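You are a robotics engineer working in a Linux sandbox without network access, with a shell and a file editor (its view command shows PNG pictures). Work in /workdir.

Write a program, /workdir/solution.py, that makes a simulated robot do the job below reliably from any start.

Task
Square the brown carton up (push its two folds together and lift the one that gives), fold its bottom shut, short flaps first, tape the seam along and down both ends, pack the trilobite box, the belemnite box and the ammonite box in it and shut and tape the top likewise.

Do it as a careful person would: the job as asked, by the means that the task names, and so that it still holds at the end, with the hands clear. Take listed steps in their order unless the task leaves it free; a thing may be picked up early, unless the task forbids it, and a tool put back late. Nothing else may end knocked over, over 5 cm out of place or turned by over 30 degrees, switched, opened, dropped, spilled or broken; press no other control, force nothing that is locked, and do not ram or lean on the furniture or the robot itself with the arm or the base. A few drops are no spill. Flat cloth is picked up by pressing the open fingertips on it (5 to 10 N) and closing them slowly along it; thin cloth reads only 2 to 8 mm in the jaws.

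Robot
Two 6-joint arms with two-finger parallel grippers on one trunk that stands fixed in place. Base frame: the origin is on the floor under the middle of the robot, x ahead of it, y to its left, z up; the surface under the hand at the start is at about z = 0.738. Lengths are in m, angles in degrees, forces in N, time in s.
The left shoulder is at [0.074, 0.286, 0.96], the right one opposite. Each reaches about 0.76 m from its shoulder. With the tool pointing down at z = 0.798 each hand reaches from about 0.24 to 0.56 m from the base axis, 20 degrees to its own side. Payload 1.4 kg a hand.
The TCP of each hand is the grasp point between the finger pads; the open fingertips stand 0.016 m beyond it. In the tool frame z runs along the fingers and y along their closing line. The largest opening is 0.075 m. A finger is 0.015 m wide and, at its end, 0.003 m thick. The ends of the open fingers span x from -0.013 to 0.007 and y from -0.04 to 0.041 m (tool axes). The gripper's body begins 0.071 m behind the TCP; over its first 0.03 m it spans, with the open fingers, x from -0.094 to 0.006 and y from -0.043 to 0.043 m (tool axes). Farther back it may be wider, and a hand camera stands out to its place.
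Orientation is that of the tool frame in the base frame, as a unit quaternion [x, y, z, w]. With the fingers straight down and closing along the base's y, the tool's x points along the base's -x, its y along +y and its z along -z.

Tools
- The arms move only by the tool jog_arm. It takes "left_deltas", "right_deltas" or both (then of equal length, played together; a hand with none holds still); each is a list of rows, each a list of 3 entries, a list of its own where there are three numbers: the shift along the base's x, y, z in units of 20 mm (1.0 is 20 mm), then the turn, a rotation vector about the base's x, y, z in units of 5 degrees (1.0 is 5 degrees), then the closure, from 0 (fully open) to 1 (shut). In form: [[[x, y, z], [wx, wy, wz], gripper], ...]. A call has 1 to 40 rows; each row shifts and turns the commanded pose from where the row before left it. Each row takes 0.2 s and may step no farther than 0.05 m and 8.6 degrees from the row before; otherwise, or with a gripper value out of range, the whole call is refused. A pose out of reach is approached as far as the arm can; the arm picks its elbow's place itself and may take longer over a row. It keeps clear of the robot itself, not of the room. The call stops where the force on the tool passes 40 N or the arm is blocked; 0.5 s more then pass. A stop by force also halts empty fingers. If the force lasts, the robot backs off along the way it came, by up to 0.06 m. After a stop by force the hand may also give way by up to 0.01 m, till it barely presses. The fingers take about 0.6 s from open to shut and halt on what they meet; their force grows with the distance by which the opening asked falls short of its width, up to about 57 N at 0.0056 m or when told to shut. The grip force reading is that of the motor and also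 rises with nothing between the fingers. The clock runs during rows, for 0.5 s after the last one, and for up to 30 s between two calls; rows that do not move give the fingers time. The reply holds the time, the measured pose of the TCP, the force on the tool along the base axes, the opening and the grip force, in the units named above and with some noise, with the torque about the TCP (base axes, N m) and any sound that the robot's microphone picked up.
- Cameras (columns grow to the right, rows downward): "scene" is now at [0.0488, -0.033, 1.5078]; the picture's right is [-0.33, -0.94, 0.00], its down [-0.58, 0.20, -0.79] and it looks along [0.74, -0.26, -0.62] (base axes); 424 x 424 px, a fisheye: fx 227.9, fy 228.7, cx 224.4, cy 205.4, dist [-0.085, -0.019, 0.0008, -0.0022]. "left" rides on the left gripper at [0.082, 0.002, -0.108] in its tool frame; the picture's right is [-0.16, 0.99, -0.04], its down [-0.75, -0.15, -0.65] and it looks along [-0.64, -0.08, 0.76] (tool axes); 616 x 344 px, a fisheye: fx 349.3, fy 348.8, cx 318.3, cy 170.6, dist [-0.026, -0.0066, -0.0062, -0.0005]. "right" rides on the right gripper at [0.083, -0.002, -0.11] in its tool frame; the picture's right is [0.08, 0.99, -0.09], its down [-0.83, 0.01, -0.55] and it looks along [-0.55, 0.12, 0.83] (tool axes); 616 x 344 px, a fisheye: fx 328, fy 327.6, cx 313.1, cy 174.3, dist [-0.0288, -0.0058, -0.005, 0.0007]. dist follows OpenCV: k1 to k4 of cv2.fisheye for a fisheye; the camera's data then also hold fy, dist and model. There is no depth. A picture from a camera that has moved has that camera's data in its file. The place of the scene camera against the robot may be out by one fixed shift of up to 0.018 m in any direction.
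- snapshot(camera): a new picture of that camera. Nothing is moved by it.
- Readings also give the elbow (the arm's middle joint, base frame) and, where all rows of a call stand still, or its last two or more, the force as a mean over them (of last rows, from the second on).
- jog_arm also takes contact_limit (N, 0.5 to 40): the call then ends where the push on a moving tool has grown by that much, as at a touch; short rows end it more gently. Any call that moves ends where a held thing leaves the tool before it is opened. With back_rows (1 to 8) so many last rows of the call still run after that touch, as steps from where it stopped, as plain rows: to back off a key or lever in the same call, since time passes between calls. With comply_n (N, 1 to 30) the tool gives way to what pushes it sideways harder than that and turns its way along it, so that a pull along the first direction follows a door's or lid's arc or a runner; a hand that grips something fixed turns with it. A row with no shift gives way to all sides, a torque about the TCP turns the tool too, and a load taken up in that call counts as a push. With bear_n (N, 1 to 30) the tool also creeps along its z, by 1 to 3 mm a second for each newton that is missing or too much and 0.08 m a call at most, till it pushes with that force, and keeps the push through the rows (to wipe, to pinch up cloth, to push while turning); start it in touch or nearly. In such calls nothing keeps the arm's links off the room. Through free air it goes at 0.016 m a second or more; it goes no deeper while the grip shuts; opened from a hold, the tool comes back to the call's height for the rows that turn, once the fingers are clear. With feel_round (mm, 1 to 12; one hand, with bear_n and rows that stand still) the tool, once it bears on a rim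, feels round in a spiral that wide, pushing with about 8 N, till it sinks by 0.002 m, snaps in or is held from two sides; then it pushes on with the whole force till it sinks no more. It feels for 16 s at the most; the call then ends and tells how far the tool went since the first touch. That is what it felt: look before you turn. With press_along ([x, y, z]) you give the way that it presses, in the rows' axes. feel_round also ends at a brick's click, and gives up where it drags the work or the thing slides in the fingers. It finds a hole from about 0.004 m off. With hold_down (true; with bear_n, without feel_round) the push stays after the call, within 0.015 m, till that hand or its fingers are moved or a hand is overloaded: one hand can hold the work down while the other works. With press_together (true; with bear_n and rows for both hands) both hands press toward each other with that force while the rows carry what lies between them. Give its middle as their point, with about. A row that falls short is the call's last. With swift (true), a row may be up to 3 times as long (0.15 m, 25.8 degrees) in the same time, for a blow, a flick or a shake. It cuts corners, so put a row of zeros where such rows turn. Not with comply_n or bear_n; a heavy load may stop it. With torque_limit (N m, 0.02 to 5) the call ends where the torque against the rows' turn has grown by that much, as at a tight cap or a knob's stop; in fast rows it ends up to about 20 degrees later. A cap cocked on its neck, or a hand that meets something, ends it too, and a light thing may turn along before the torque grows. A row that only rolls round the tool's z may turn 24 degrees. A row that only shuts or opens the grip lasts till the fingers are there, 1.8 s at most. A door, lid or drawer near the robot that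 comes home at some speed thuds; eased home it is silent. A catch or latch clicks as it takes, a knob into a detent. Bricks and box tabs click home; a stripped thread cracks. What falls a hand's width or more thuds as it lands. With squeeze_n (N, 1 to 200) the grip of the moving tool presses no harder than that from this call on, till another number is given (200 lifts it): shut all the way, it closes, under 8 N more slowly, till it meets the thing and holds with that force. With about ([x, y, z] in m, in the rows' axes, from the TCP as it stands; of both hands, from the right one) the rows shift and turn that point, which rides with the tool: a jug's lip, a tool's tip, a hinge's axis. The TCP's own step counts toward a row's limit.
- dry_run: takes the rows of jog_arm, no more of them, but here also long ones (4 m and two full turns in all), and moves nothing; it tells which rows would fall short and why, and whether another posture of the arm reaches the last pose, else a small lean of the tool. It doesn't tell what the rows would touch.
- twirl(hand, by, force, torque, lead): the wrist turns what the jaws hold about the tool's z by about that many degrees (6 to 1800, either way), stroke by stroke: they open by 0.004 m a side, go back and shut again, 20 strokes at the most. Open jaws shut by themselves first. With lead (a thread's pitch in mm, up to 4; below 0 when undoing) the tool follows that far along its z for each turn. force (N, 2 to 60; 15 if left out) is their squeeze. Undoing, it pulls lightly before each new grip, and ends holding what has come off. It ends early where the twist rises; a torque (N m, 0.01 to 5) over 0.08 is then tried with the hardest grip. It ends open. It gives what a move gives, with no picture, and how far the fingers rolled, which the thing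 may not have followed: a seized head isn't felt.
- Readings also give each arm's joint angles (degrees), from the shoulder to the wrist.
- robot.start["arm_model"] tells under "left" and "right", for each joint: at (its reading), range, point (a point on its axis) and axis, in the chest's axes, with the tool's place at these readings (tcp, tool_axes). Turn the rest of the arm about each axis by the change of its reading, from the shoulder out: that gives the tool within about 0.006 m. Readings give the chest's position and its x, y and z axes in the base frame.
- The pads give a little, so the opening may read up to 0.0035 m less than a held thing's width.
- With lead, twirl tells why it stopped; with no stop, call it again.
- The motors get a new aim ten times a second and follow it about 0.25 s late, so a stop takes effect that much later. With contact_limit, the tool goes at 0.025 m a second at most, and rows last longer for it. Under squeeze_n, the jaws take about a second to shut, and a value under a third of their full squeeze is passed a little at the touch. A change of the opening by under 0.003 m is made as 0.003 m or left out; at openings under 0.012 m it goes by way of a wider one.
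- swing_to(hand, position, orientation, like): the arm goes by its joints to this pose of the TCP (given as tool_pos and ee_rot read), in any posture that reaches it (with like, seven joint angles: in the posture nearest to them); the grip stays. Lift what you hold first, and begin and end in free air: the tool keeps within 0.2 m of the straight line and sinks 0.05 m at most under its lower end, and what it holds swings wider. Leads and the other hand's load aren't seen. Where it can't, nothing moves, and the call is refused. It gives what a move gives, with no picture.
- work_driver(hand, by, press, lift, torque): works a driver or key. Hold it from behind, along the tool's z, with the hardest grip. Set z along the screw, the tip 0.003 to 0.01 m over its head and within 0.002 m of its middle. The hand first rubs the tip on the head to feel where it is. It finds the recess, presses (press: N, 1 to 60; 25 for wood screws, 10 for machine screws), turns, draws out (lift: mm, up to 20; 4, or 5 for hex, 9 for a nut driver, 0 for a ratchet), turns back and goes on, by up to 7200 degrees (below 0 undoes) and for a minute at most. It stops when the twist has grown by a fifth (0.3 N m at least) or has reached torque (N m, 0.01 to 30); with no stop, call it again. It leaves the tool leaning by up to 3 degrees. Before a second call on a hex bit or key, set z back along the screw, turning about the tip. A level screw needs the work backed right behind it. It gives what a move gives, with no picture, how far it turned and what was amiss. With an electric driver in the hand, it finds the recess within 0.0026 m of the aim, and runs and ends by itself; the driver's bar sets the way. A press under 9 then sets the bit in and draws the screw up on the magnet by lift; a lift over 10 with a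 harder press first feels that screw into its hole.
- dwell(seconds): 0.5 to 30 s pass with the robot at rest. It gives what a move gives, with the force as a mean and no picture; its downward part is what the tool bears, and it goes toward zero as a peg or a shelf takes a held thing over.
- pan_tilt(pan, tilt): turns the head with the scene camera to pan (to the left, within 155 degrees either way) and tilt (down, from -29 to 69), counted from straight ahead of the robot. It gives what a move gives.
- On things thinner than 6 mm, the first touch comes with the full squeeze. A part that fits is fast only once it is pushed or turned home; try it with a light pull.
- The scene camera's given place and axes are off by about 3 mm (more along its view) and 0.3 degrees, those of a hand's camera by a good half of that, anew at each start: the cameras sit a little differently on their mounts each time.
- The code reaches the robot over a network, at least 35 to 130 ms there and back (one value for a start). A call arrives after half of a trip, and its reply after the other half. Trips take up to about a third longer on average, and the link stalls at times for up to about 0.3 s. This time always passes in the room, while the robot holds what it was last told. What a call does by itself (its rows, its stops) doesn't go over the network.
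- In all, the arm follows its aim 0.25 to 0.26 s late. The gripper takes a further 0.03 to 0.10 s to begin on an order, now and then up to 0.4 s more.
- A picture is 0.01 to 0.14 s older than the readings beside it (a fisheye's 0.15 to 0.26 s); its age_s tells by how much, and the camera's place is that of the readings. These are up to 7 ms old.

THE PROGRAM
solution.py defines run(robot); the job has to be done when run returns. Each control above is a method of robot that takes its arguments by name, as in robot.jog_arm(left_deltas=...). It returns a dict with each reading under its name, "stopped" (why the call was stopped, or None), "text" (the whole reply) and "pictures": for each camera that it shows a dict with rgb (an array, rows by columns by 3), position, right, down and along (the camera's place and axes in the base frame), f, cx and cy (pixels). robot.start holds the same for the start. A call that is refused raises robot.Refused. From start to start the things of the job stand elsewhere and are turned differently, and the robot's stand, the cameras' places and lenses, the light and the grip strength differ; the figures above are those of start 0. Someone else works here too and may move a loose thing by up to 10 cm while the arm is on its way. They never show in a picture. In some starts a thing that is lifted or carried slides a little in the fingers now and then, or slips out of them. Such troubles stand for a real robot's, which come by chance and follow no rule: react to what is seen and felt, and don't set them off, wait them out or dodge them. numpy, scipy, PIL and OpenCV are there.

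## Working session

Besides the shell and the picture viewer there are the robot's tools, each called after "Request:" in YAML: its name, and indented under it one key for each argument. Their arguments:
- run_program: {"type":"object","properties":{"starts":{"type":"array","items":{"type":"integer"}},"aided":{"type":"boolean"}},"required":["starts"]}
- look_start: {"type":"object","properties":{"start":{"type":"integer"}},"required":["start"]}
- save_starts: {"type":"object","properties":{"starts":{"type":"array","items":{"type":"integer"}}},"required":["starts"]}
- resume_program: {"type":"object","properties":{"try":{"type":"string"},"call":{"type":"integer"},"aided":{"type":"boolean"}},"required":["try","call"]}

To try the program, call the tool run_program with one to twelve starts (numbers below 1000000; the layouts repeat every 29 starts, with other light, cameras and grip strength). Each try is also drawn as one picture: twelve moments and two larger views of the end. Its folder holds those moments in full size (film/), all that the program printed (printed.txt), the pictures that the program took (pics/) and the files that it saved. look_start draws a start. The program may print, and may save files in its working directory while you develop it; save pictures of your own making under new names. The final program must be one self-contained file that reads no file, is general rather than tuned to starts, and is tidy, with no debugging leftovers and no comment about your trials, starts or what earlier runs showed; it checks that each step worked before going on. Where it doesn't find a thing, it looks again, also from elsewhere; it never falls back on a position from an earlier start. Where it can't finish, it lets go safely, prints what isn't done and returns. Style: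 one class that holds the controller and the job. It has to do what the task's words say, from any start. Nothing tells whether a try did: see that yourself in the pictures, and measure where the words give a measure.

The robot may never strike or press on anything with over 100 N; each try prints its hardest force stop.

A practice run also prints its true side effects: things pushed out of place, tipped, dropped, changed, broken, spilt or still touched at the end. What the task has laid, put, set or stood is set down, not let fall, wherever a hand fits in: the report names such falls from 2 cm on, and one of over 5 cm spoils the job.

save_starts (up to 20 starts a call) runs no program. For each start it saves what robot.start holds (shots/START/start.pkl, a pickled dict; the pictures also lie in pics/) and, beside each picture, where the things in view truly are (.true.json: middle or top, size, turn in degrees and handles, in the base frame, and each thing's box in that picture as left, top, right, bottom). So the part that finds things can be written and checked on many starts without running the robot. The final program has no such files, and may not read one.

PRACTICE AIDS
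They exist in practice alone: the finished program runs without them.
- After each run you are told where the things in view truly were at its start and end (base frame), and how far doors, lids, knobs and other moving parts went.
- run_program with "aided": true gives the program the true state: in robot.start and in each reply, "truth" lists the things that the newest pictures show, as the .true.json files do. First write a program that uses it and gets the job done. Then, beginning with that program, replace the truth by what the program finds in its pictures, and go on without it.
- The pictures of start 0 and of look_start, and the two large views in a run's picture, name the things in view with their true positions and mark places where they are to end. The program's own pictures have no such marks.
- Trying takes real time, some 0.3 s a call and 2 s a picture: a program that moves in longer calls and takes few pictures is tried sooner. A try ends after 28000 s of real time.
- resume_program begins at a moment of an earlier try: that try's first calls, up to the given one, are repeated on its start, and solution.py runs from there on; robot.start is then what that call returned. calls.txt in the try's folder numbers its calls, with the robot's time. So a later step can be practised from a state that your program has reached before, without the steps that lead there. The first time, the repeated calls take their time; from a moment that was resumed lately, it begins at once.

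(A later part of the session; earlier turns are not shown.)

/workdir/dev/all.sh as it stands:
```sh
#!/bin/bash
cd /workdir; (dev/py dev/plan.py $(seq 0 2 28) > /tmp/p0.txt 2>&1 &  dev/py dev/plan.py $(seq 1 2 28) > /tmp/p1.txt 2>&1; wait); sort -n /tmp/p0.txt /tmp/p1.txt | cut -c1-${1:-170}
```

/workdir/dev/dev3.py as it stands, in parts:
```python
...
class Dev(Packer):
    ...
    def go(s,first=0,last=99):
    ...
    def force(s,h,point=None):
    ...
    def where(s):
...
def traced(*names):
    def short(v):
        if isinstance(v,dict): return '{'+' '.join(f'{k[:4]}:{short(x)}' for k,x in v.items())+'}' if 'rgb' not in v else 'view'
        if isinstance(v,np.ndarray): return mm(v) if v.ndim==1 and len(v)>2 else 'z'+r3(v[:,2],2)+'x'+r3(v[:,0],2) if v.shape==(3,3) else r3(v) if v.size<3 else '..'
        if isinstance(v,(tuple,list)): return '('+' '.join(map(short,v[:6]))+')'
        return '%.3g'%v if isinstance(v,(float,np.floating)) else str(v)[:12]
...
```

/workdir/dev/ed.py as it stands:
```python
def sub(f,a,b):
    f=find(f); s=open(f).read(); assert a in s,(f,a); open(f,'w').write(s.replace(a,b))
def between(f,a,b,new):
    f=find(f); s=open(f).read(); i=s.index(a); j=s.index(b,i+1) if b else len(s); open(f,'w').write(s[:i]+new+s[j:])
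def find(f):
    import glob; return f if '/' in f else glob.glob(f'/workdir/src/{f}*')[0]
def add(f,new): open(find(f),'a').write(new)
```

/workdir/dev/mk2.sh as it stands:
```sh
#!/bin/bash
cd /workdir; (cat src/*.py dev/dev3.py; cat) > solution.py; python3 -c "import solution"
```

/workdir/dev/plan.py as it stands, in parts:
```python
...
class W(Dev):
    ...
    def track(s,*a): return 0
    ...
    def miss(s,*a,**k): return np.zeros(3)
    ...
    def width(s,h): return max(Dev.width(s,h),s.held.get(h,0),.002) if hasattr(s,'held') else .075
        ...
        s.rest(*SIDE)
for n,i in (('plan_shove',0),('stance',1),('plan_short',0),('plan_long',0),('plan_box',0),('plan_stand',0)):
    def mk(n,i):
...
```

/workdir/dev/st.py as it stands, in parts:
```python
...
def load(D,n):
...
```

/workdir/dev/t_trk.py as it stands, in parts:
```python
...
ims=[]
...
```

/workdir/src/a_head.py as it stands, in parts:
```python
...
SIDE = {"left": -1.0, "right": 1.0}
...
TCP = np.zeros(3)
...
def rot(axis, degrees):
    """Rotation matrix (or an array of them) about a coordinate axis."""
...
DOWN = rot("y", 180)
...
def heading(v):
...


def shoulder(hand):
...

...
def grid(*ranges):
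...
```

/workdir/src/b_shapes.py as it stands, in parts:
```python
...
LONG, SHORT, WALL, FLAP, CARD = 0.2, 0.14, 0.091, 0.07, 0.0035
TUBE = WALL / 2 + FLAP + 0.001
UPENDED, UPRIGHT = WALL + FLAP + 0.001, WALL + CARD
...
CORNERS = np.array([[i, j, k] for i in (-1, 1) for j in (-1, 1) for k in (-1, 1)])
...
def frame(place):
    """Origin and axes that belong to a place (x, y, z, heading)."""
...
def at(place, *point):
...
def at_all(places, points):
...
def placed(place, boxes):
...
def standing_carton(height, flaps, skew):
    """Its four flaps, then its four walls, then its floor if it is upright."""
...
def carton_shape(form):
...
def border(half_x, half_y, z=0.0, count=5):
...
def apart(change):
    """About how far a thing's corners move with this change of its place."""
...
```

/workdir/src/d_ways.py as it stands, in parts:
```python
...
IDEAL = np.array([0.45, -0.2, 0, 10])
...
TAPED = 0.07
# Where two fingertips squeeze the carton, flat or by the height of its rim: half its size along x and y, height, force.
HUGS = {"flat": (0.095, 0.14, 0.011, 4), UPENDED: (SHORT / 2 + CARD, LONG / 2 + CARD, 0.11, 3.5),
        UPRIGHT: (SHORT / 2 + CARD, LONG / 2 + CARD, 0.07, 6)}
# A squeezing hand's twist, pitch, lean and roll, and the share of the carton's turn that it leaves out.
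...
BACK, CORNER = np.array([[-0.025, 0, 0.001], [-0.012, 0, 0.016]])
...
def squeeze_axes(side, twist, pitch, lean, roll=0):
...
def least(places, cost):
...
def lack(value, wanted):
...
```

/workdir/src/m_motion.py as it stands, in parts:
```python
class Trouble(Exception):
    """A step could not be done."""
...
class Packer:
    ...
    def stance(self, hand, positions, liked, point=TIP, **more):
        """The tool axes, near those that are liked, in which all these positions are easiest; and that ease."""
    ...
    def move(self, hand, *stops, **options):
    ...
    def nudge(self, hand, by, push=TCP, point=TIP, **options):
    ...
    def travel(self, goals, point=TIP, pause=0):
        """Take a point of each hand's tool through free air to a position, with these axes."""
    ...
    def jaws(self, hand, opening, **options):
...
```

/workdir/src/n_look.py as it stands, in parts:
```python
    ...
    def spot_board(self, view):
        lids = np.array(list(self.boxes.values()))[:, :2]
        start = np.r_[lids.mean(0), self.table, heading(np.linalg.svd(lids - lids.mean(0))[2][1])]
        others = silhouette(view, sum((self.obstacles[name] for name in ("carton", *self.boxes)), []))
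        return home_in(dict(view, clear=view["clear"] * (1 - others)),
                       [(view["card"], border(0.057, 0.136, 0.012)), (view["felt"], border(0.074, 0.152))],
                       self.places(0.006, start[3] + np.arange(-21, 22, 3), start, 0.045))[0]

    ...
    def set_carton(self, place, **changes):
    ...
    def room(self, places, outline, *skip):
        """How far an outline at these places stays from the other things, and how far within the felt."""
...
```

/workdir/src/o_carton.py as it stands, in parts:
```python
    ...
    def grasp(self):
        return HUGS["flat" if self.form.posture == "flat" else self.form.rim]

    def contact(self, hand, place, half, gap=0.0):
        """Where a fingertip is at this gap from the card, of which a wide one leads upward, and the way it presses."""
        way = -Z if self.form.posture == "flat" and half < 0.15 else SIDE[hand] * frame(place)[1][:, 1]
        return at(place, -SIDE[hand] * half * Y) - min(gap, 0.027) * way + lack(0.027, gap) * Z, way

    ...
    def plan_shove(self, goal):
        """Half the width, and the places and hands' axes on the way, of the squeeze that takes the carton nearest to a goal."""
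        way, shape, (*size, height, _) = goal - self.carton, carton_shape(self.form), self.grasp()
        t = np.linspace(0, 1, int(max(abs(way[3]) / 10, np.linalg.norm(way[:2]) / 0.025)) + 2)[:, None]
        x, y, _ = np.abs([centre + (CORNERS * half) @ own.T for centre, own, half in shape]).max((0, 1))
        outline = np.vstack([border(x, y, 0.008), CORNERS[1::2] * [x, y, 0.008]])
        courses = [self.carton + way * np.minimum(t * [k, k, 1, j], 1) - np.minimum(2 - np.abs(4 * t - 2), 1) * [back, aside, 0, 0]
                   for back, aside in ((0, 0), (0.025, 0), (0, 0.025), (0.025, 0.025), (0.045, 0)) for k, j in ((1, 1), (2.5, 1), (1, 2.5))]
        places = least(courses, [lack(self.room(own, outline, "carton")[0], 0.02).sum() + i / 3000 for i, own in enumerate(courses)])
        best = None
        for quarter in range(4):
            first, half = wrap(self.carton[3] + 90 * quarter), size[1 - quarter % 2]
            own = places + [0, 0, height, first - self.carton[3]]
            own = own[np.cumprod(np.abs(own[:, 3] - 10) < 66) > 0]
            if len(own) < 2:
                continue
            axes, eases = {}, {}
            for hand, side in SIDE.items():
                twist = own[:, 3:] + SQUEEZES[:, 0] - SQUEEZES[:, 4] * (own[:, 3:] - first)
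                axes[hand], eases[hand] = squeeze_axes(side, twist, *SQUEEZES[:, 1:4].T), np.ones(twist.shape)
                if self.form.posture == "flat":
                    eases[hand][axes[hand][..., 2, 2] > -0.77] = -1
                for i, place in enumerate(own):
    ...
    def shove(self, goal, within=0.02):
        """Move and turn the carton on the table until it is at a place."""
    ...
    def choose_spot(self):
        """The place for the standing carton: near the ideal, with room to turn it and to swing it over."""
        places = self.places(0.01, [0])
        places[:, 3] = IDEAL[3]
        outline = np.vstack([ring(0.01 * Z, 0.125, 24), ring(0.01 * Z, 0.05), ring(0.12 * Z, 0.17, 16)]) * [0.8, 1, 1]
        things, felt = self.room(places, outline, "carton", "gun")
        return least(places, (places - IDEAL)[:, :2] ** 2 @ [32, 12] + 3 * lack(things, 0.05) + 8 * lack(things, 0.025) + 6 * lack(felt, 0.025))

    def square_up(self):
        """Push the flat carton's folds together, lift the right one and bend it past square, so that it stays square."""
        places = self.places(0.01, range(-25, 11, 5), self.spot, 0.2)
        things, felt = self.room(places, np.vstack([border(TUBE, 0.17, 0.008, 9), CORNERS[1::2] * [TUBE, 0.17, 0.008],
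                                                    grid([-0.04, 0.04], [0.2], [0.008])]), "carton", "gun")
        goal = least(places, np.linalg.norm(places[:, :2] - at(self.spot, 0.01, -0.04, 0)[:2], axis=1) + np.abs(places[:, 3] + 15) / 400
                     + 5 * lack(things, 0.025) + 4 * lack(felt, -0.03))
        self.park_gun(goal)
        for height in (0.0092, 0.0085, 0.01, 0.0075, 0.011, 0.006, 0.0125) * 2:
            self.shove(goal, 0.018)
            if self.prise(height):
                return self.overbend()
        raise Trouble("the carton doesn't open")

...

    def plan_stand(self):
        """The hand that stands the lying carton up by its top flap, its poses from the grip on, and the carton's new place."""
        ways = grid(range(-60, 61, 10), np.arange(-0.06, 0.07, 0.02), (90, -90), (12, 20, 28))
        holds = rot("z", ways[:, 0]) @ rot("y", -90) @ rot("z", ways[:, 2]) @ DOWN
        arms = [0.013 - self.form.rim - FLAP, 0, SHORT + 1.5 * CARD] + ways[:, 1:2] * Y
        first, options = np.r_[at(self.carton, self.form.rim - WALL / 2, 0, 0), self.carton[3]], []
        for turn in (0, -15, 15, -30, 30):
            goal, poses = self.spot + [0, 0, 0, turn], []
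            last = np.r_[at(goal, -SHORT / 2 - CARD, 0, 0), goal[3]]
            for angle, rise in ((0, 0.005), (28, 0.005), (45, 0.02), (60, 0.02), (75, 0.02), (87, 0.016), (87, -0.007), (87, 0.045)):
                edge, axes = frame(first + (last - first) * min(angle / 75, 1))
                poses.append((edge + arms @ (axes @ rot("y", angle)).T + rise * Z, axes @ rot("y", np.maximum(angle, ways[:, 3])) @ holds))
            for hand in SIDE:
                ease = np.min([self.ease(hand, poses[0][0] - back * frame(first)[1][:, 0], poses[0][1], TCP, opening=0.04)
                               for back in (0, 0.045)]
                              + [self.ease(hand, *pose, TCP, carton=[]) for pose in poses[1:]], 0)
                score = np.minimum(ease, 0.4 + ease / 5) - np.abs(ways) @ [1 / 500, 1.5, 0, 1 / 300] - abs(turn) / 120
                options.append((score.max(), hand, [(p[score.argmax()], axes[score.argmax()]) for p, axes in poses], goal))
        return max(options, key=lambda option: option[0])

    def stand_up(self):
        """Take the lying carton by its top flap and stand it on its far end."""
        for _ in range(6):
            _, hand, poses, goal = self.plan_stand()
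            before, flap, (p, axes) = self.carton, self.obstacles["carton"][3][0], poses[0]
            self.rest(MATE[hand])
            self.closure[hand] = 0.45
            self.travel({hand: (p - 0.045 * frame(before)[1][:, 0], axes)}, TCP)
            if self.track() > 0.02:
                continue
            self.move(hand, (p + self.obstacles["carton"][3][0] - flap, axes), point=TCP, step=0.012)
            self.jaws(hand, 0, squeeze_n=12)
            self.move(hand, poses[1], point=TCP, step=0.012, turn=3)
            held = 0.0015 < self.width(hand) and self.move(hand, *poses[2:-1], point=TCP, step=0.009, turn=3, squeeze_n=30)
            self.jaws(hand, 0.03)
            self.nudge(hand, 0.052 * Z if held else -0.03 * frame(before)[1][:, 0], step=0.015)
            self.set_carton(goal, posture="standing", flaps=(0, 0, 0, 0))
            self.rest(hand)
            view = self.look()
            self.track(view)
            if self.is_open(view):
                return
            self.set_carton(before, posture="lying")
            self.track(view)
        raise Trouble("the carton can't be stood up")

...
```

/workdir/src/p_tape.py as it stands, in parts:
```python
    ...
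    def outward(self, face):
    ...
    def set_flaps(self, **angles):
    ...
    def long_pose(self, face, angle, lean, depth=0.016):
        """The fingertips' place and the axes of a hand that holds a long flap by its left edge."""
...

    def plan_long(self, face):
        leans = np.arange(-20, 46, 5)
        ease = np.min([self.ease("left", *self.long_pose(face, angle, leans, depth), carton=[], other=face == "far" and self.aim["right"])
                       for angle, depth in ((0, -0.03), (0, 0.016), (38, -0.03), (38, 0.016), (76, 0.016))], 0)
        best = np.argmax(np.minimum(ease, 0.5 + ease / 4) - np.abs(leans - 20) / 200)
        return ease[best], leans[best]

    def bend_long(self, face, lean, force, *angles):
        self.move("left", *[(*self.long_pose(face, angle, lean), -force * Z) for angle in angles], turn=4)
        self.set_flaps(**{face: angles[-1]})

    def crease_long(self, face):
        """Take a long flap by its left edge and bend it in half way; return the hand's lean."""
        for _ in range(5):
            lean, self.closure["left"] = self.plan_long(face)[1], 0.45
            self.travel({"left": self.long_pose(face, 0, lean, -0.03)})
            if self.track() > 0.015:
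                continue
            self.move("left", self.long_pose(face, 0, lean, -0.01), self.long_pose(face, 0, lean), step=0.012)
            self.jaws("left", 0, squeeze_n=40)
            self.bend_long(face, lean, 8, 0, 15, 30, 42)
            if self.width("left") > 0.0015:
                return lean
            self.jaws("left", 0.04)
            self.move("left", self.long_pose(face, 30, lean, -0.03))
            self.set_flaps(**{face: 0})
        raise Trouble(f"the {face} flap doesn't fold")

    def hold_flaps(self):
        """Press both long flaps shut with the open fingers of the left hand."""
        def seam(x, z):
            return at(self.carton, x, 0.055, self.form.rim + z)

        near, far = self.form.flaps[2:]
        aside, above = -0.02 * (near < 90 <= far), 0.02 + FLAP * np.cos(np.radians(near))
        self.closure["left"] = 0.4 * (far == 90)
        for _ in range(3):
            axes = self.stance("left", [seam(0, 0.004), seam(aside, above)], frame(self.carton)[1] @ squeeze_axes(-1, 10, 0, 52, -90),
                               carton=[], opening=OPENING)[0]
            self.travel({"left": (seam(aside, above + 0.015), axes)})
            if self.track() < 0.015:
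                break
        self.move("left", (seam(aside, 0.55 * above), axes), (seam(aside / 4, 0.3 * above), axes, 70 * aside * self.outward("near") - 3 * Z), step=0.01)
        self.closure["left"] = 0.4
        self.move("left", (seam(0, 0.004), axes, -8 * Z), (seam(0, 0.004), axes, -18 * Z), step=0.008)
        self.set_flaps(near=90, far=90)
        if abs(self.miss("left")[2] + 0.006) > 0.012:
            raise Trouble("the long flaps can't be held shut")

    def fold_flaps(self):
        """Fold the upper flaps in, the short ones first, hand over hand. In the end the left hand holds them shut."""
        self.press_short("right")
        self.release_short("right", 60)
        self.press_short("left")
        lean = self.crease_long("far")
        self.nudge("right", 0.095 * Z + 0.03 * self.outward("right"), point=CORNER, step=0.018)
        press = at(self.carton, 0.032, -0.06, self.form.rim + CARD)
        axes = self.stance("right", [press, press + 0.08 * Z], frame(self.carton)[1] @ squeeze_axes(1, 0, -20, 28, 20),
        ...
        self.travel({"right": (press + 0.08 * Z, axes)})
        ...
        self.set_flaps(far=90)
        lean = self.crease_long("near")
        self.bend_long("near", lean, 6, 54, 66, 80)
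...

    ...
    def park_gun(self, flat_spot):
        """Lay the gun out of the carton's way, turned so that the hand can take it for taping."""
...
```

View /tmp/a.png

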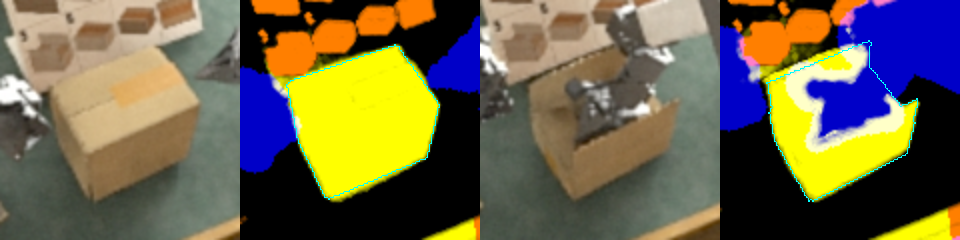

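```bash
cd /workdir && cat > /tmp/e.py <<'E'
from ed import *
between('p_','    def plan_long','    def bend_long','''    def plan_long(self, face):
        leans, far = np.arange(-20, 31, 3), face == "far"
        ease = np.min([self.ease("left", *self.long_pose(face, angle, leans, depth), carton=self.obstacles["carton"][2:2 + far],
                                 other=far and angle < 50 and self.aim["right"])
                       for angle, depth in ((0, -0.03), (0, 0.016), (38, -0.03), (38, 0.016), (55, 0.016), (70, 0.016))], 0)
        return least(leans, np.abs(leans - 15) / 150 - np.minimum(ease, 0.5 + ease / 4))

''')
between('p_','    def crease_long','    def hold_flaps','''    def crease_long(self, face):
        """Take a long flap by its left edge and bend it in half way; return the hand's lean."""
        for first in self.form.flaps[2 + (face == "far")] * np.array([1, 1, 0.5, 1, 0]):
            lean, self.closure["left"] = self.plan_long(face), 0.45
            self.travel({"left": self.long_pose(face, first, lean, -0.03)})
            if self.track() > 0.015:
                continue
            self.move("left", self.long_pose(face, first, lean, -0.01), self.long_pose(face, first, lean), step=0.012)
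            self.jaws("left", 0, squeeze_n=40)
            self.bend_long(face, lean, 8, *np.linspace(first, 42, 4))
            if self.width("left") > 0.0015:
                return lean
            self.jaws("left", 0.04)
            self.move("left", self.long_pose(face, 30, lean, -0.03))
            self.set_flaps(**{face: first})
        raise Trouble(f"the {face} flap doesn't fold")

    def shut_far(self):
        """Bend the far flap over the short ones with the left hand, and let the right hand take it over."""
        for _ in range(3):
            lean = self.crease_long("far")
            self.nudge("right", 0.095 * Z + 0.03 * self.outward("right"), point=CORNER, step=0.018)
            press = at(self.carton, 0.034, -0.06, self.form.rim + CARD)
            axes = self.stance("right", [press, press + 0.08 * Z], frame(self.carton)[1] @ squeeze_axes(1, 0, -20, 28, 20),
                               carton=placed(self.carton, standing_carton(self.form.rim, [90, 90, 50, 90], 0)[2:3]))[0]
            self.travel({"right": (press + 0.08 * Z, axes)})
            self.bend_long("far", lean, 5, 54, 64, 72)
            self.move("right", (press + 0.025 * Z, axes), (press + 0.012 * Z, axes, -3.5 * Z - self.outward("far")), step=0.012)
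            self.bend_long("far", lean, 0, 72)
            self.jaws("left", 0.013)
            self.move("left", self.long_pose("far", 74, lean, -0.03), step=0.012)
            self.move("right", (press, axes, -9 * Z))
            self.set_flaps(far=90)
            if self.track() < 0.02 and abs(self.miss("right")[2]) < 0.009:
                return
            self.nudge("right", 0.02 * Z)
            self.set_flaps(far=35)
        raise Trouble("the far flap can't be held shut")

''')
between('p_','''        lean = self.crease_long("far")
        self.nudge("right", 0.095''','        lean = self.crease_long("near")','''        self.shut_far()
''')
sub('n_','start[3] + np.arange(-21, 22, 3), start, 0.045))[0]','start[3] + np.arange(-15, 16, 3), start, 0.02))[0]')
sub('/workdir/dev/plan.py',"('plan_short',0),('plan_long',0),","")
sub('/workdir/dev/dev3.py',"def short(v):","def short(v):\n        if isinstance(v,tuple) and len(v)==4 and isinstance(v[2],list): v=(v[0],v[1],v[2][0],v[3])")
E
dev/py /tmp/e.py; dev/re; sed -n '/def fold_flaps/,/the tape gun/p' src/p_tape.py | head -8; dev/py dev/t_cal.py 2032 2037 2039 2044 2050 | sed 's/.*board/board/'; SKIP="packing" dev/all.sh 150
```

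```text
    def fold_flaps(self):
        """Fold the upper flaps in, the short ones first, hand over hand. In the end the left hand holds them shut."""
        self.press_short("right")
        self.release_short("right", 60)
        self.press_short("left")
        self.shut_far()
        lean = self.crease_long("near")
        self.bend_long("near", lean, 6, 54, 66, 80)
board [-5,10] leaf [5,-1] -1
board [-9,-4] leaf [4,-9] 1
board [2,1] leaf [9,-1] 0
board [-2,12] leaf [-1,-10] -0
board [3,1] leaf [3,-2] -0
0 [450,-310] t29+1 sh1 R0 squaring the carton up: the carton is out of reach
1 [450,-200] t627+6 sh8 R0 3standr-0.04 
2 [450,-200] t614+5 sh7 R0 3standl0.12 7standr0.12 
3 [450,-200] t613+5 sh6 R0 
4 [450,-200] t620+5 sh7 R0 
5 [410,-220] t620+6 sh7 R0 3standr-0.19 7standr0.14 
6 [430,-260] t639+6 sh7 R0 3standr-0.06 5shove-0.07 7standr0.11 
7 [450,-200] t621+6 sh7 R0 
8 [450,-200] t620+6 sh7 R0 3standl0.12 
9 [450,-210] t623+6 sh7 R0 
10 [450,-220] t621+6 sh7 R0 3standl0.13 7standr0.08 
11 [450,-200] t616+6 sh7 R0 
12 [450,-280] t627+6 sh8 R0 2stancl-0.01 3standr0.03 
13 [450,-200] t611+6 sh7 R0 
14 [450,-200] t619+6 sh7 R0 
15 [440,-270] t629+6 sh8 R0 2stancl-0.10 3standr0.05 prisel:amm-9 square_l:amm-7 
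16 [400,-210] t613+6 sh7 R0 3standr-0.57 7standr0.09 
17 [450,-210] t618+6 sh7 R0 3standl0.11 7standr0.13 
18 [450,-200] t627+6 sh8 R0 7standr0.09 
19 [420,-220] t617+6 sh7 R0 3standl0.06 7standr0.08 
21 [450,-210] t628+6 sh7 R0 7standr0.09 
22 [450,-270] t646+6 sh9 R0 2stancl-0.17 3standr-0.03 7standr0.14 put_gunr:tab-11 prisel:bel-10 
23 [450,-200] t625+6 sh7 R0 
24 [450,-200] t610+6 sh7 R0 3standl0.12 
25 [450,-200] t619+6 sh7 R0 3standl0.09 
26 [450,-200] t620+6 sh7 R0 
27 [450,-200] t619+6 sh7 R0 3standl0.12 
28 [450,-200] t622+6 sh7 R0 
```

```bash
cd /workdir && cat > /tmp/e.py <<'E'
from ed import *
sub('o_','''poses[0][1], TCP, opening=0.04)
                               for back in (0, 0.045)]''','''poses[0][1], TCP, opening=opening, carton=sides)
                               for back, opening, sides in ((0, 0.04, lower), (0.045, 0.04, lower), (0, 0.09, [upper]))]''')
sub('o_','''        for turn in (0, -15, 15, -30, 30):''','''        *lower, upper = self.obstacles["carton"]
        for turn in (0, -15, 15, -30, 30):''')
E
dev/py /tmp/e.py; dev/re; cat > /tmp/t.py <<'E'
from st import *
d=load('2032',229)
d.obstacles={k:v for k,v in d.obstacles.items() if k in('stand','table')}
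for sp in([.40,-.21],[.45,-.2],[.44,-.28]):
  d.spot[:2]=sp
  for x,y in((.38,-.1),(.38,-.17),(.38,-.25),(.42,-.1),(.42,-.17),(.42,-.25),(.46,-.17),(.46,-.25),(.46,-.3)):
    out=[]
    if abs(x-sp[0])>.04 or abs(y-sp[1]-.03)>.09: continue
    for yaw in(-35,-25,-15,-5,5,20):
        d.set_carton(np.r_[x,y,d.table,yaw],posture='lying',rim=UPENDED); s,h,P,g=d.plan_stand(); a=P[0][1]
        out.append('%5.2f%s%3.0f'%(s,h[0],heading(a[:,2])-yaw))
    print(sp,x,y,*out)
E
dev/py /tmp/t.py; for k in 0 1 5 6 12 16 22; do echo $k $(grep -m1 "prise" /tmp/fake/$k/log.txt | sed -E 's/ e\[[^]]*\]//g; s/ q\[[^]]*\]//g' | cut -c1-100); done
```

```text
[0.4, -0.21] 0.38 -0.1  0.26l-63  0.11l-63  0.19l-63 -0.23l-63 -0.78r 22 -0.42r  0
[0.4, -0.21] 0.38 -0.17  0.36l-63  0.29l-63  0.21l-63 -0.62r-44 -0.51r 53 -0.20r 33
[0.4, -0.21] 0.38 -0.25  0.32l-62  0.28l-62 -0.21r-33 -0.23r-22 -0.20r 33  0.07r 22
[0.4, -0.21] 0.42 -0.1  0.39l-63  0.33l-63  0.31l-63  0.26l-63 -0.24r  0  0.06r-22
[0.4, -0.21] 0.42 -0.17  0.39l-63  0.39l-63  0.32l-63  0.06r-22  0.11r-21  0.05r 22
[0.4, -0.21] 0.42 -0.25  0.37l-62  0.32l-62  0.24l-63  0.05r-21 -0.04r-22  0.24r 21
[0.45, -0.2] 0.42 -0.1  0.35l-62  0.28l-63  0.26l-63  0.26l-63 -0.39r-33 -0.06r-22
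[0.45, -0.2] 0.42 -0.17  0.35l-62  0.33l-63  0.33l-63 -0.03l-63  0.06r-22 -0.13r 22
[0.45, -0.2] 0.42 -0.25  0.35l-62  0.35l-62  0.24l-63  0.08r-22 -0.04r-22  0.03r 21
[0.45, -0.2] 0.46 -0.17  0.35l-62  0.33l-63  0.33l-63  0.32l-63  0.11r-21 -0.06r 22
[0.45, -0.2] 0.46 -0.25  0.37l-61  0.35l-62  0.35l-62  0.13l-63 -0.00r-22  0.04r 21
[0.44, -0.28] 0.42 -0.17  0.22l-62  0.19r-22  0.12l-63  0.06r-22  0.18r-22 -0.12r 22
[0.44, -0.28] 0.42 -0.25  0.22r-22  0.25r-21  0.25r-21  0.21r-22  0.09r-22  0.12r 21
[0.44, -0.28] 0.46 -0.17  0.22l-62  0.22r-22  0.25r-21  0.25r-21  0.25r-21  0.03r-22
[0.44, -0.28] 0.46 -0.25  0.22r-22  0.25r-21  0.25r-21  0.25r-21  0.14r-22  0.12r 21
[0.44, -0.28] 0.46 -0.3  0.25r-21  0.25r-21  0.25r-21  0.17r-21  0.09r 22  0.14r 21
0
1 15 t34 feel_table<prise l [450,-59,733] F[0,1,3] w2 | r [450,-421,732] F[1,0,3] w2
5 15 t29 feel_table<prise l [406,-100,742] F[0,1,3] w2 | r [374,-460,742] F[1,-1,4] w2
6 15 t30 feel_table<prise l [427,-155,743] F[0,0,3] w2 | r [333,-505,741] F[1,-1,4] w2
12 15 t35 feel_table<prise l [517,-165,747] F[0,0,2] w2 | r [423,-515,744] F[0,0,3] w2 NEAR {'l:trilob
16 15 t31 feel_table<prise l [370,-79,733] F[0,1,3] w2 | r [370,-441,732] F[1,-1,4] w2
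22 15 t37 feel_table<prise l [527,-165,749] F[0,0,2] w2 | r [433,-515,746] F[0,0,3] w2 NEAR {'l:belemn
```

```bash
cd /workdir && cat > /tmp/e.py <<'E'
from ed import *
sub('d_','''# Where two fingertips squeeze the carton, flat or by the height of its rim: half its size along x and y, height, force.
HUGS = {"flat": (0.095, 0.14, 0.011, 4), UPENDED: (SHORT / 2 + CARD, LONG / 2 + CARD, 0.11, 3.5),
        UPRIGHT: (SHORT / 2 + CARD, LONG / 2 + CARD, 0.07, 6)}''','''# Where two fingertips squeeze the carton, by its posture or the height of its rim: half its size along x and y, height, force.
HUGS = {"flat": (0.095, 0.14, 0.011, 4), "lying": (0, LONG / 2 + CARD, 0.03, 3.5),
        UPENDED: (SHORT / 2 + CARD, LONG / 2 + CARD, 0.11, 3.5), UPRIGHT: (SHORT / 2 + CARD, LONG / 2 + CARD, 0.07, 6)}''')
sub('o_','HUGS["flat" if self.form.posture == "flat" else self.form.rim]','HUGS[self.form.rim if self.form.posture == "standing" else self.form.posture]')
sub('o_','            if len(own) < 2:','            if len(own) < 2 or not half:')
between('o_','    def plan_stand','    def stand_up','''    def plan_stand(self, place):
        """How easily the carton that lies here is stood up by its top flap; by which hand, through which poses, and where."""
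        ways = grid(range(-60, 61, 10), np.arange(-0.06, 0.07, 0.02), (90, -90), (12, 20, 28))
        holds = rot("z", ways[:, 0]) @ rot("y", -90) @ rot("z", ways[:, 2]) @ DOWN
        arms = [0.013 - self.form.rim - FLAP, 0, SHORT + 1.5 * CARD] + ways[:, 1:2] * Y
        first, options = np.r_[at(place, self.form.rim - WALL / 2, 0, 0), place[3]], []
        *lower, upper = placed(place, carton_shape(self.form))
        for turn in (0, -15, 15, -30, 30):
            goal, poses = self.spot + [0, 0, 0, turn], []
            last = np.r_[at(goal, -SHORT / 2 - CARD, 0, 0), goal[3]]
            for angle, rise in ((0, 0.005), (28, 0.005), (45, 0.02), (60, 0.02), (75, 0.02), (87, 0.016), (87, -0.007), (87, 0.045)):
                edge, axes = frame(first + (last - first) * min(angle / 75, 1))
                poses.append((edge + arms @ (axes @ rot("y", angle)).T + rise * Z, axes @ rot("y", np.maximum(angle, ways[:, 3])) @ holds))
            for hand in SIDE:
                ease = np.min([self.ease(hand, poses[0][0] - back * frame(first)[1][:, 0], poses[0][1], TCP, opening=opening, carton=sides)
                               for back, opening, sides in ((0, 0.04, lower), (0.045, 0.04, lower), (0, 0.09, [upper]))]
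                              + [self.ease(hand, *pose, TCP, carton=[]) for pose in poses[1:]], 0)
                score = np.minimum(ease, 0.4 + ease / 5) - np.abs(ways) @ [1 / 500, 1.5, 0, 1 / 300] / 2 - abs(turn) / 200
                options.append((score.max(), hand, [(p[score.argmax()], axes[score.argmax()]) for p, axes in poses], goal))
        return max(options, key=lambda option: option[0])

    def lying_place(self, turn):
        """The place with this heading, near its spot, where the lying carton has room."""
        places = self.places(0.01, [turn], self.spot, 0.12)
        things, felt = self.room(places, self.outline(), "carton")
        return least(places, np.linalg.norm((places - self.spot)[:, :2] * [2, 1], axis=1) + 8 * lack(things, 0.02) + 4 * lack(felt, -0.04))

''')
sub('o_','''            _, hand, poses, goal = self.plan_stand()
''','''            ease, hand, poses, goal = self.plan_stand(self.carton)
            if ease < 0.05:
                self.shove(max(map(self.lying_place, (-30, -15, 20, 35)), key=lambda place: self.plan_stand(place)[0]))
                _, hand, poses, goal = self.plan_stand(self.carton)
''')
sub('o_','''        x, y, _ = np.abs([centre + (CORNERS * half) @ own.T for centre, own, half in shape]).max((0, 1))
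        outline = np.vstack([border(x, y, 0.008), CORNERS[1::2] * [x, y, 0.008]])
''','')
sub('o_','self.room(own, outline, "carton")','self.room(own, self.outline(), "carton")')
sub('o_','''    def contact(self''','''    def outline(self):
        x, y, _ = np.abs([centre + (CORNERS * half) @ axes.T for centre, axes, half in carton_shape(self.form)]).max((0, 1))
        return np.vstack([border(x, y, 0.008, 7), CORNERS[1::2] * [x, y, 0.008]])

    def contact(self''')
sub('o_','''np.vstack([border(TUBE, 0.17, 0.008, 9), CORNERS[1::2] * [TUBE, 0.17, 0.008],
                                                    grid([-0.04, 0.04], [0.2], [0.008])]), "carton", "gun")''','''np.vstack([self.outline(), grid([-0.03, 0.03], [0.2], [0.008]),
                                                    grid([-0.02, 0.03, 0.08], [0.225], [0.05])]), "carton", "gun")''')
E
dev/py /tmp/e.py; dev/re; SKIP="packing" dev/all.sh 150 | awk 'NF>5' | sed -E 's/ t[0-9+]* / /; s/ R0//'; sed -E 's/ e\[[^]]*\]//g; s/ q\[[^]]*\]//g' /tmp/fake/0/log.txt | tail -4 | cut -c1-140; cat shots/0/pics/*scene*.true.json | python3 -c "
import json,sys; T=json.load(sys.stdin); T=T if isinstance(T,list) else T.get('things',T)
for t in T:
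    if 'centre' in t and 'flap' not in t['name'] and 'wall' not in t['name']: print(t['name'],t['centre'],t.get('yaw'))"
```

```text
0 [450,-310] sh1 squaring the carton up: the carton is out of reach
5 [410,-220] sh8 3standr-0.10 3standl0.08 3standr0.10 
6 [430,-260] sh7 5shove-0.07 
12 [450,-280] sh8 2stancl-0.01 
15 [440,-270] sh8 2stancl-0.10 prisel:amm-9 square_l:amm-7 
16 [400,-210] sh8 3standr-0.62 3standl-0.71 3standr0.12 
19 [420,-220] sh8 3standr0.04 3standr0.05 3standr0.09 
22 [450,-270] sh9 put_gunr:tab-11 
10 t17 put_down<put_gun r [368,-700,837] w66 
11 t24 travel<flank l [438,-204,789] w2 | r [394,-480,789] w2 
12 t26 hug<shove l [438,-204,749] F[0,1,3] w2 | r [394,-480,749] F[0,-1,5] w2 
13 t29 hug<shove l [477,-238,809] w2 | r [414,-510,809] w2 
brown carton [0.427, -0.273, 0.74] -99.0
trilobite box [0.584, 0.052, 0.765] -33.0
belemnite box [0.483, -0.1, 0.765] -117.0
ammonite box [0.539, -0.035, 0.765] 148.0
loan board [0.533, -0.029, 0.744] 153.0
```

```bash
cd /workdir && cat > /tmp/e.py <<'E'
from ed import *
between('o_','    def square_up','        self.park_gun(goal)','''    def flat_place(self):
        """The place near its spot where the flat carton has room, and the left hand gets at its left fold."""
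        places = self.places(0.01, range(-25, 11, 5), self.spot, 0.2)
        things, felt = self.room(places, np.vstack([self.outline(), grid([-0.03, 0.03], [0.2], [0.008])]), "carton", "gun")
        cost = (np.linalg.norm(places[:, :2] - at(self.spot, 0.01, -0.04, 0)[:2], axis=1) + np.abs(places[:, 3] + 15) / 400
                + 5 * lack(things, 0.025) + 4 * lack(felt, -0.03))
        places, cost = places[np.argsort(cost)[:900]], np.sort(cost)[:900]
        tips = at_all(places, np.array([[0, 0.14, 0.014], [0, 0.18, 0.006]]))
        ease = np.max([self.ease("left", tips, squeeze_axes(-1, places[:, 3:], pitch, lean), carton=[]).min(1)
                       for pitch in (-12, 0, 12) for lean in (28, 37)], 0)
        return least(places, cost + lack(ease, 0.3))

    def square_up(self):
        """Push the flat carton's folds together, lift the right one and bend it past square, so that it stays square."""
        goal = self.flat_place()
''')
sub('o_','''        *lower, upper = placed(place, carton_shape(self.form))
''','''        *lower, upper = placed(place, carton_shape(self.form))
''')
E
dev/py /tmp/e.py; dev/re; SKIP="packing" dev/all.sh 150 | awk 'NF>5' | sed -E 's/ R0//';for k in 0 12 15 22; do echo $k $(grep -m1 "prise" /tmp/fake/$k/log.txt | sed -E 's/ e\[[^]]*\]//g; s/ q\[[^]]*\]//g' | cut -c1-100); done
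```

```text
0 [450,-310] t245+3 sh3 3standr0.08 taping the bottom: the carton is out of reach
5 [410,-220] t628+11 sh8 3standr-0.10 3standl0.08 3standr0.10 
6 [430,-260] t642+6 sh7 5shove-0.07 
12 [450,-280] t641+6 sh9 3standr0.14 
16 [400,-210] t626+11 sh8 3standr-0.62 3standl-0.71 3standr0.12 
19 [420,-220] t628+11 sh8 3standr0.04 3standr0.05 3standr0.09 
22 [450,-270] t637+6 sh9 put_gunr:tab-11 
0 15 t32 feel_table<prise l [420,-199,739] F[0,0,3] w2 | r [420,-561,737] F[1,0,4] w2
12 15 t33 feel_table<prise l [434,-160,745] F[0,0,3] w2 | r [466,-520,745] F[0,0,3] w2
15 15 t32 feel_table<prise l [451,-152,739] F[0,0,3] w2 | r [389,-508,737] F[1,-1,4] w2
22 15 t34 feel_table<prise l [466,-140,748] F[0,0,2] w2 | r [434,-500,746] F[1,0,4] w2
```

```bash
cd /workdir && cat > /tmp/t.py <<'E'
from st import *
d=load('2032',222)
d.obstacles={k:v for k,v in d.obstacles.items() if k in('stand','table')}
for rim in(UPENDED,UPRIGHT):
 for y in(-.16,-.22,-.26,-.29,-.32):
  out=[]
  for x in(.39,.42,.45,.48):
    g=np.array([x,y,d.table,10]); d.set_carton(g-[0,0,0,180],rim=rim,flaps=(90,)*4,posture='standing'); E=[]
    try:
        while apart(g-d.carton)>.02 and len(E)<7:
            e,h,s=d.plan_shove(g); E.append(e); d.set_carton(d.carton+s[-1][0]-s[0][0])
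        out.append('%d %5.2f'%(len(E),min(E)))
    except Trouble: out.append('%d  X%3.0f'%(len(E),d.carton[3]+170))
  print(y,' | '.join(out))
E
dev/py /tmp/t.py; sed -E 's/ e\[[^]]*\]//g' /tmp/fake/0/log.txt | tail -3 | cut -c1-170
```

```text
-0.16 3  0.63 | 3  0.53 | 3  0.73 | 3  0.99
-0.22 3  0.73 | 3  0.24 | 3  0.41 | 3  0.73
-0.26 3  0.48 | 3  0.66 | 4  0.27 | 4  0.27
-0.29 3  0.37 | 3  0.16 | 1  X 28 | 5  0.27
-0.32 4  0.29 | 5  0.27 | 3  X 38 | 2  X 28
-0.16 3  0.98 | 3  0.75 | 3  0.66 | 3  0.49
-0.22 3  0.86 | 3  0.74 | 3  0.65 | 3  0.67
-0.26 3  0.66 | 3  0.70 | 3  0.37 | 3  0.25
-0.29 3  0.60 | 3  0.65 | 3  0.37 | 3  0.25
-0.32 3  0.32 | 3  0.51 | 3  0.26 | 3  0.25
96 t240 travel<flank l [376,-203,886] w2 q[54,34,98,-16,75,-8] | r [524,-417,886] w2 q[-35,56,60,63,30,31] 
97 t242 hug<shove l [391,-225,848] F[0,-2,-2] w2 q[54,44,89,-23,77,-9] | r [509,-395,848] F[0,-2,0] w2 q[-32,55,77,53,30,33] 
98 t245 hug<shove l [359,-217,881] w2 q[60,35,100,-18,90,0] | r [541,-403,881] w2 q[-32,72,32,83,33,22] 
```

```bash
cd /workdir && cat > /tmp/e.py <<'E'
from ed import *
sub('d_','LONG / 2 + CARD, 0.11, 3.5)','LONG / 2 + CARD, 0.088, 3.5)')
sub('o_','''        return least(places, (places - IDEAL)[:, :2] ** 2 @ [32, 12] + 3 * lack(things, 0.05) + 8 * lack(things, 0.025) + 6 * lack(felt, 0.025))''',
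'''        stretch = lack(0.675, np.linalg.norm(places[:, :2] - shoulder("left")[:2], axis=1))
        return least(places, (places - IDEAL)[:, :2] ** 2 @ [32, 12] + 3 * lack(things, 0.05) + 8 * lack(things, 0.025)
                     + 6 * (lack(felt, 0.025) + stretch))''')
E
dev/py /tmp/e.py; dev/mk2.sh <<'E'
traced('lay_strip','plan_box','plan_stand','plan_long','plan_short','is_open','prise','choose_spot','flat_place')
def run(robot):
    Dev(robot).go()
E
SKIP="packing" dev/all.sh 150 | awk 'NF>5' | sed -E 's/ R0//'
```

```text
0 [450,-200] t637+6 sh8 3standr0.11 
5 [410,-220] t632+11 sh8 3standr-0.10 3standl0.08 3standr0.10 
6 [430,-260] t227+3 sh1 taping the bottom: the carton is out of reach
16 [400,-210] t628+12 sh8 3standr-0.62 3standl-0.71 3standr0.12 
19 [420,-220] t631+11 sh8 3standr0.04 3standr0.05 3standr0.09 
22 [450,-250] t630+6 sh8 put_gunr:tab-11 
```

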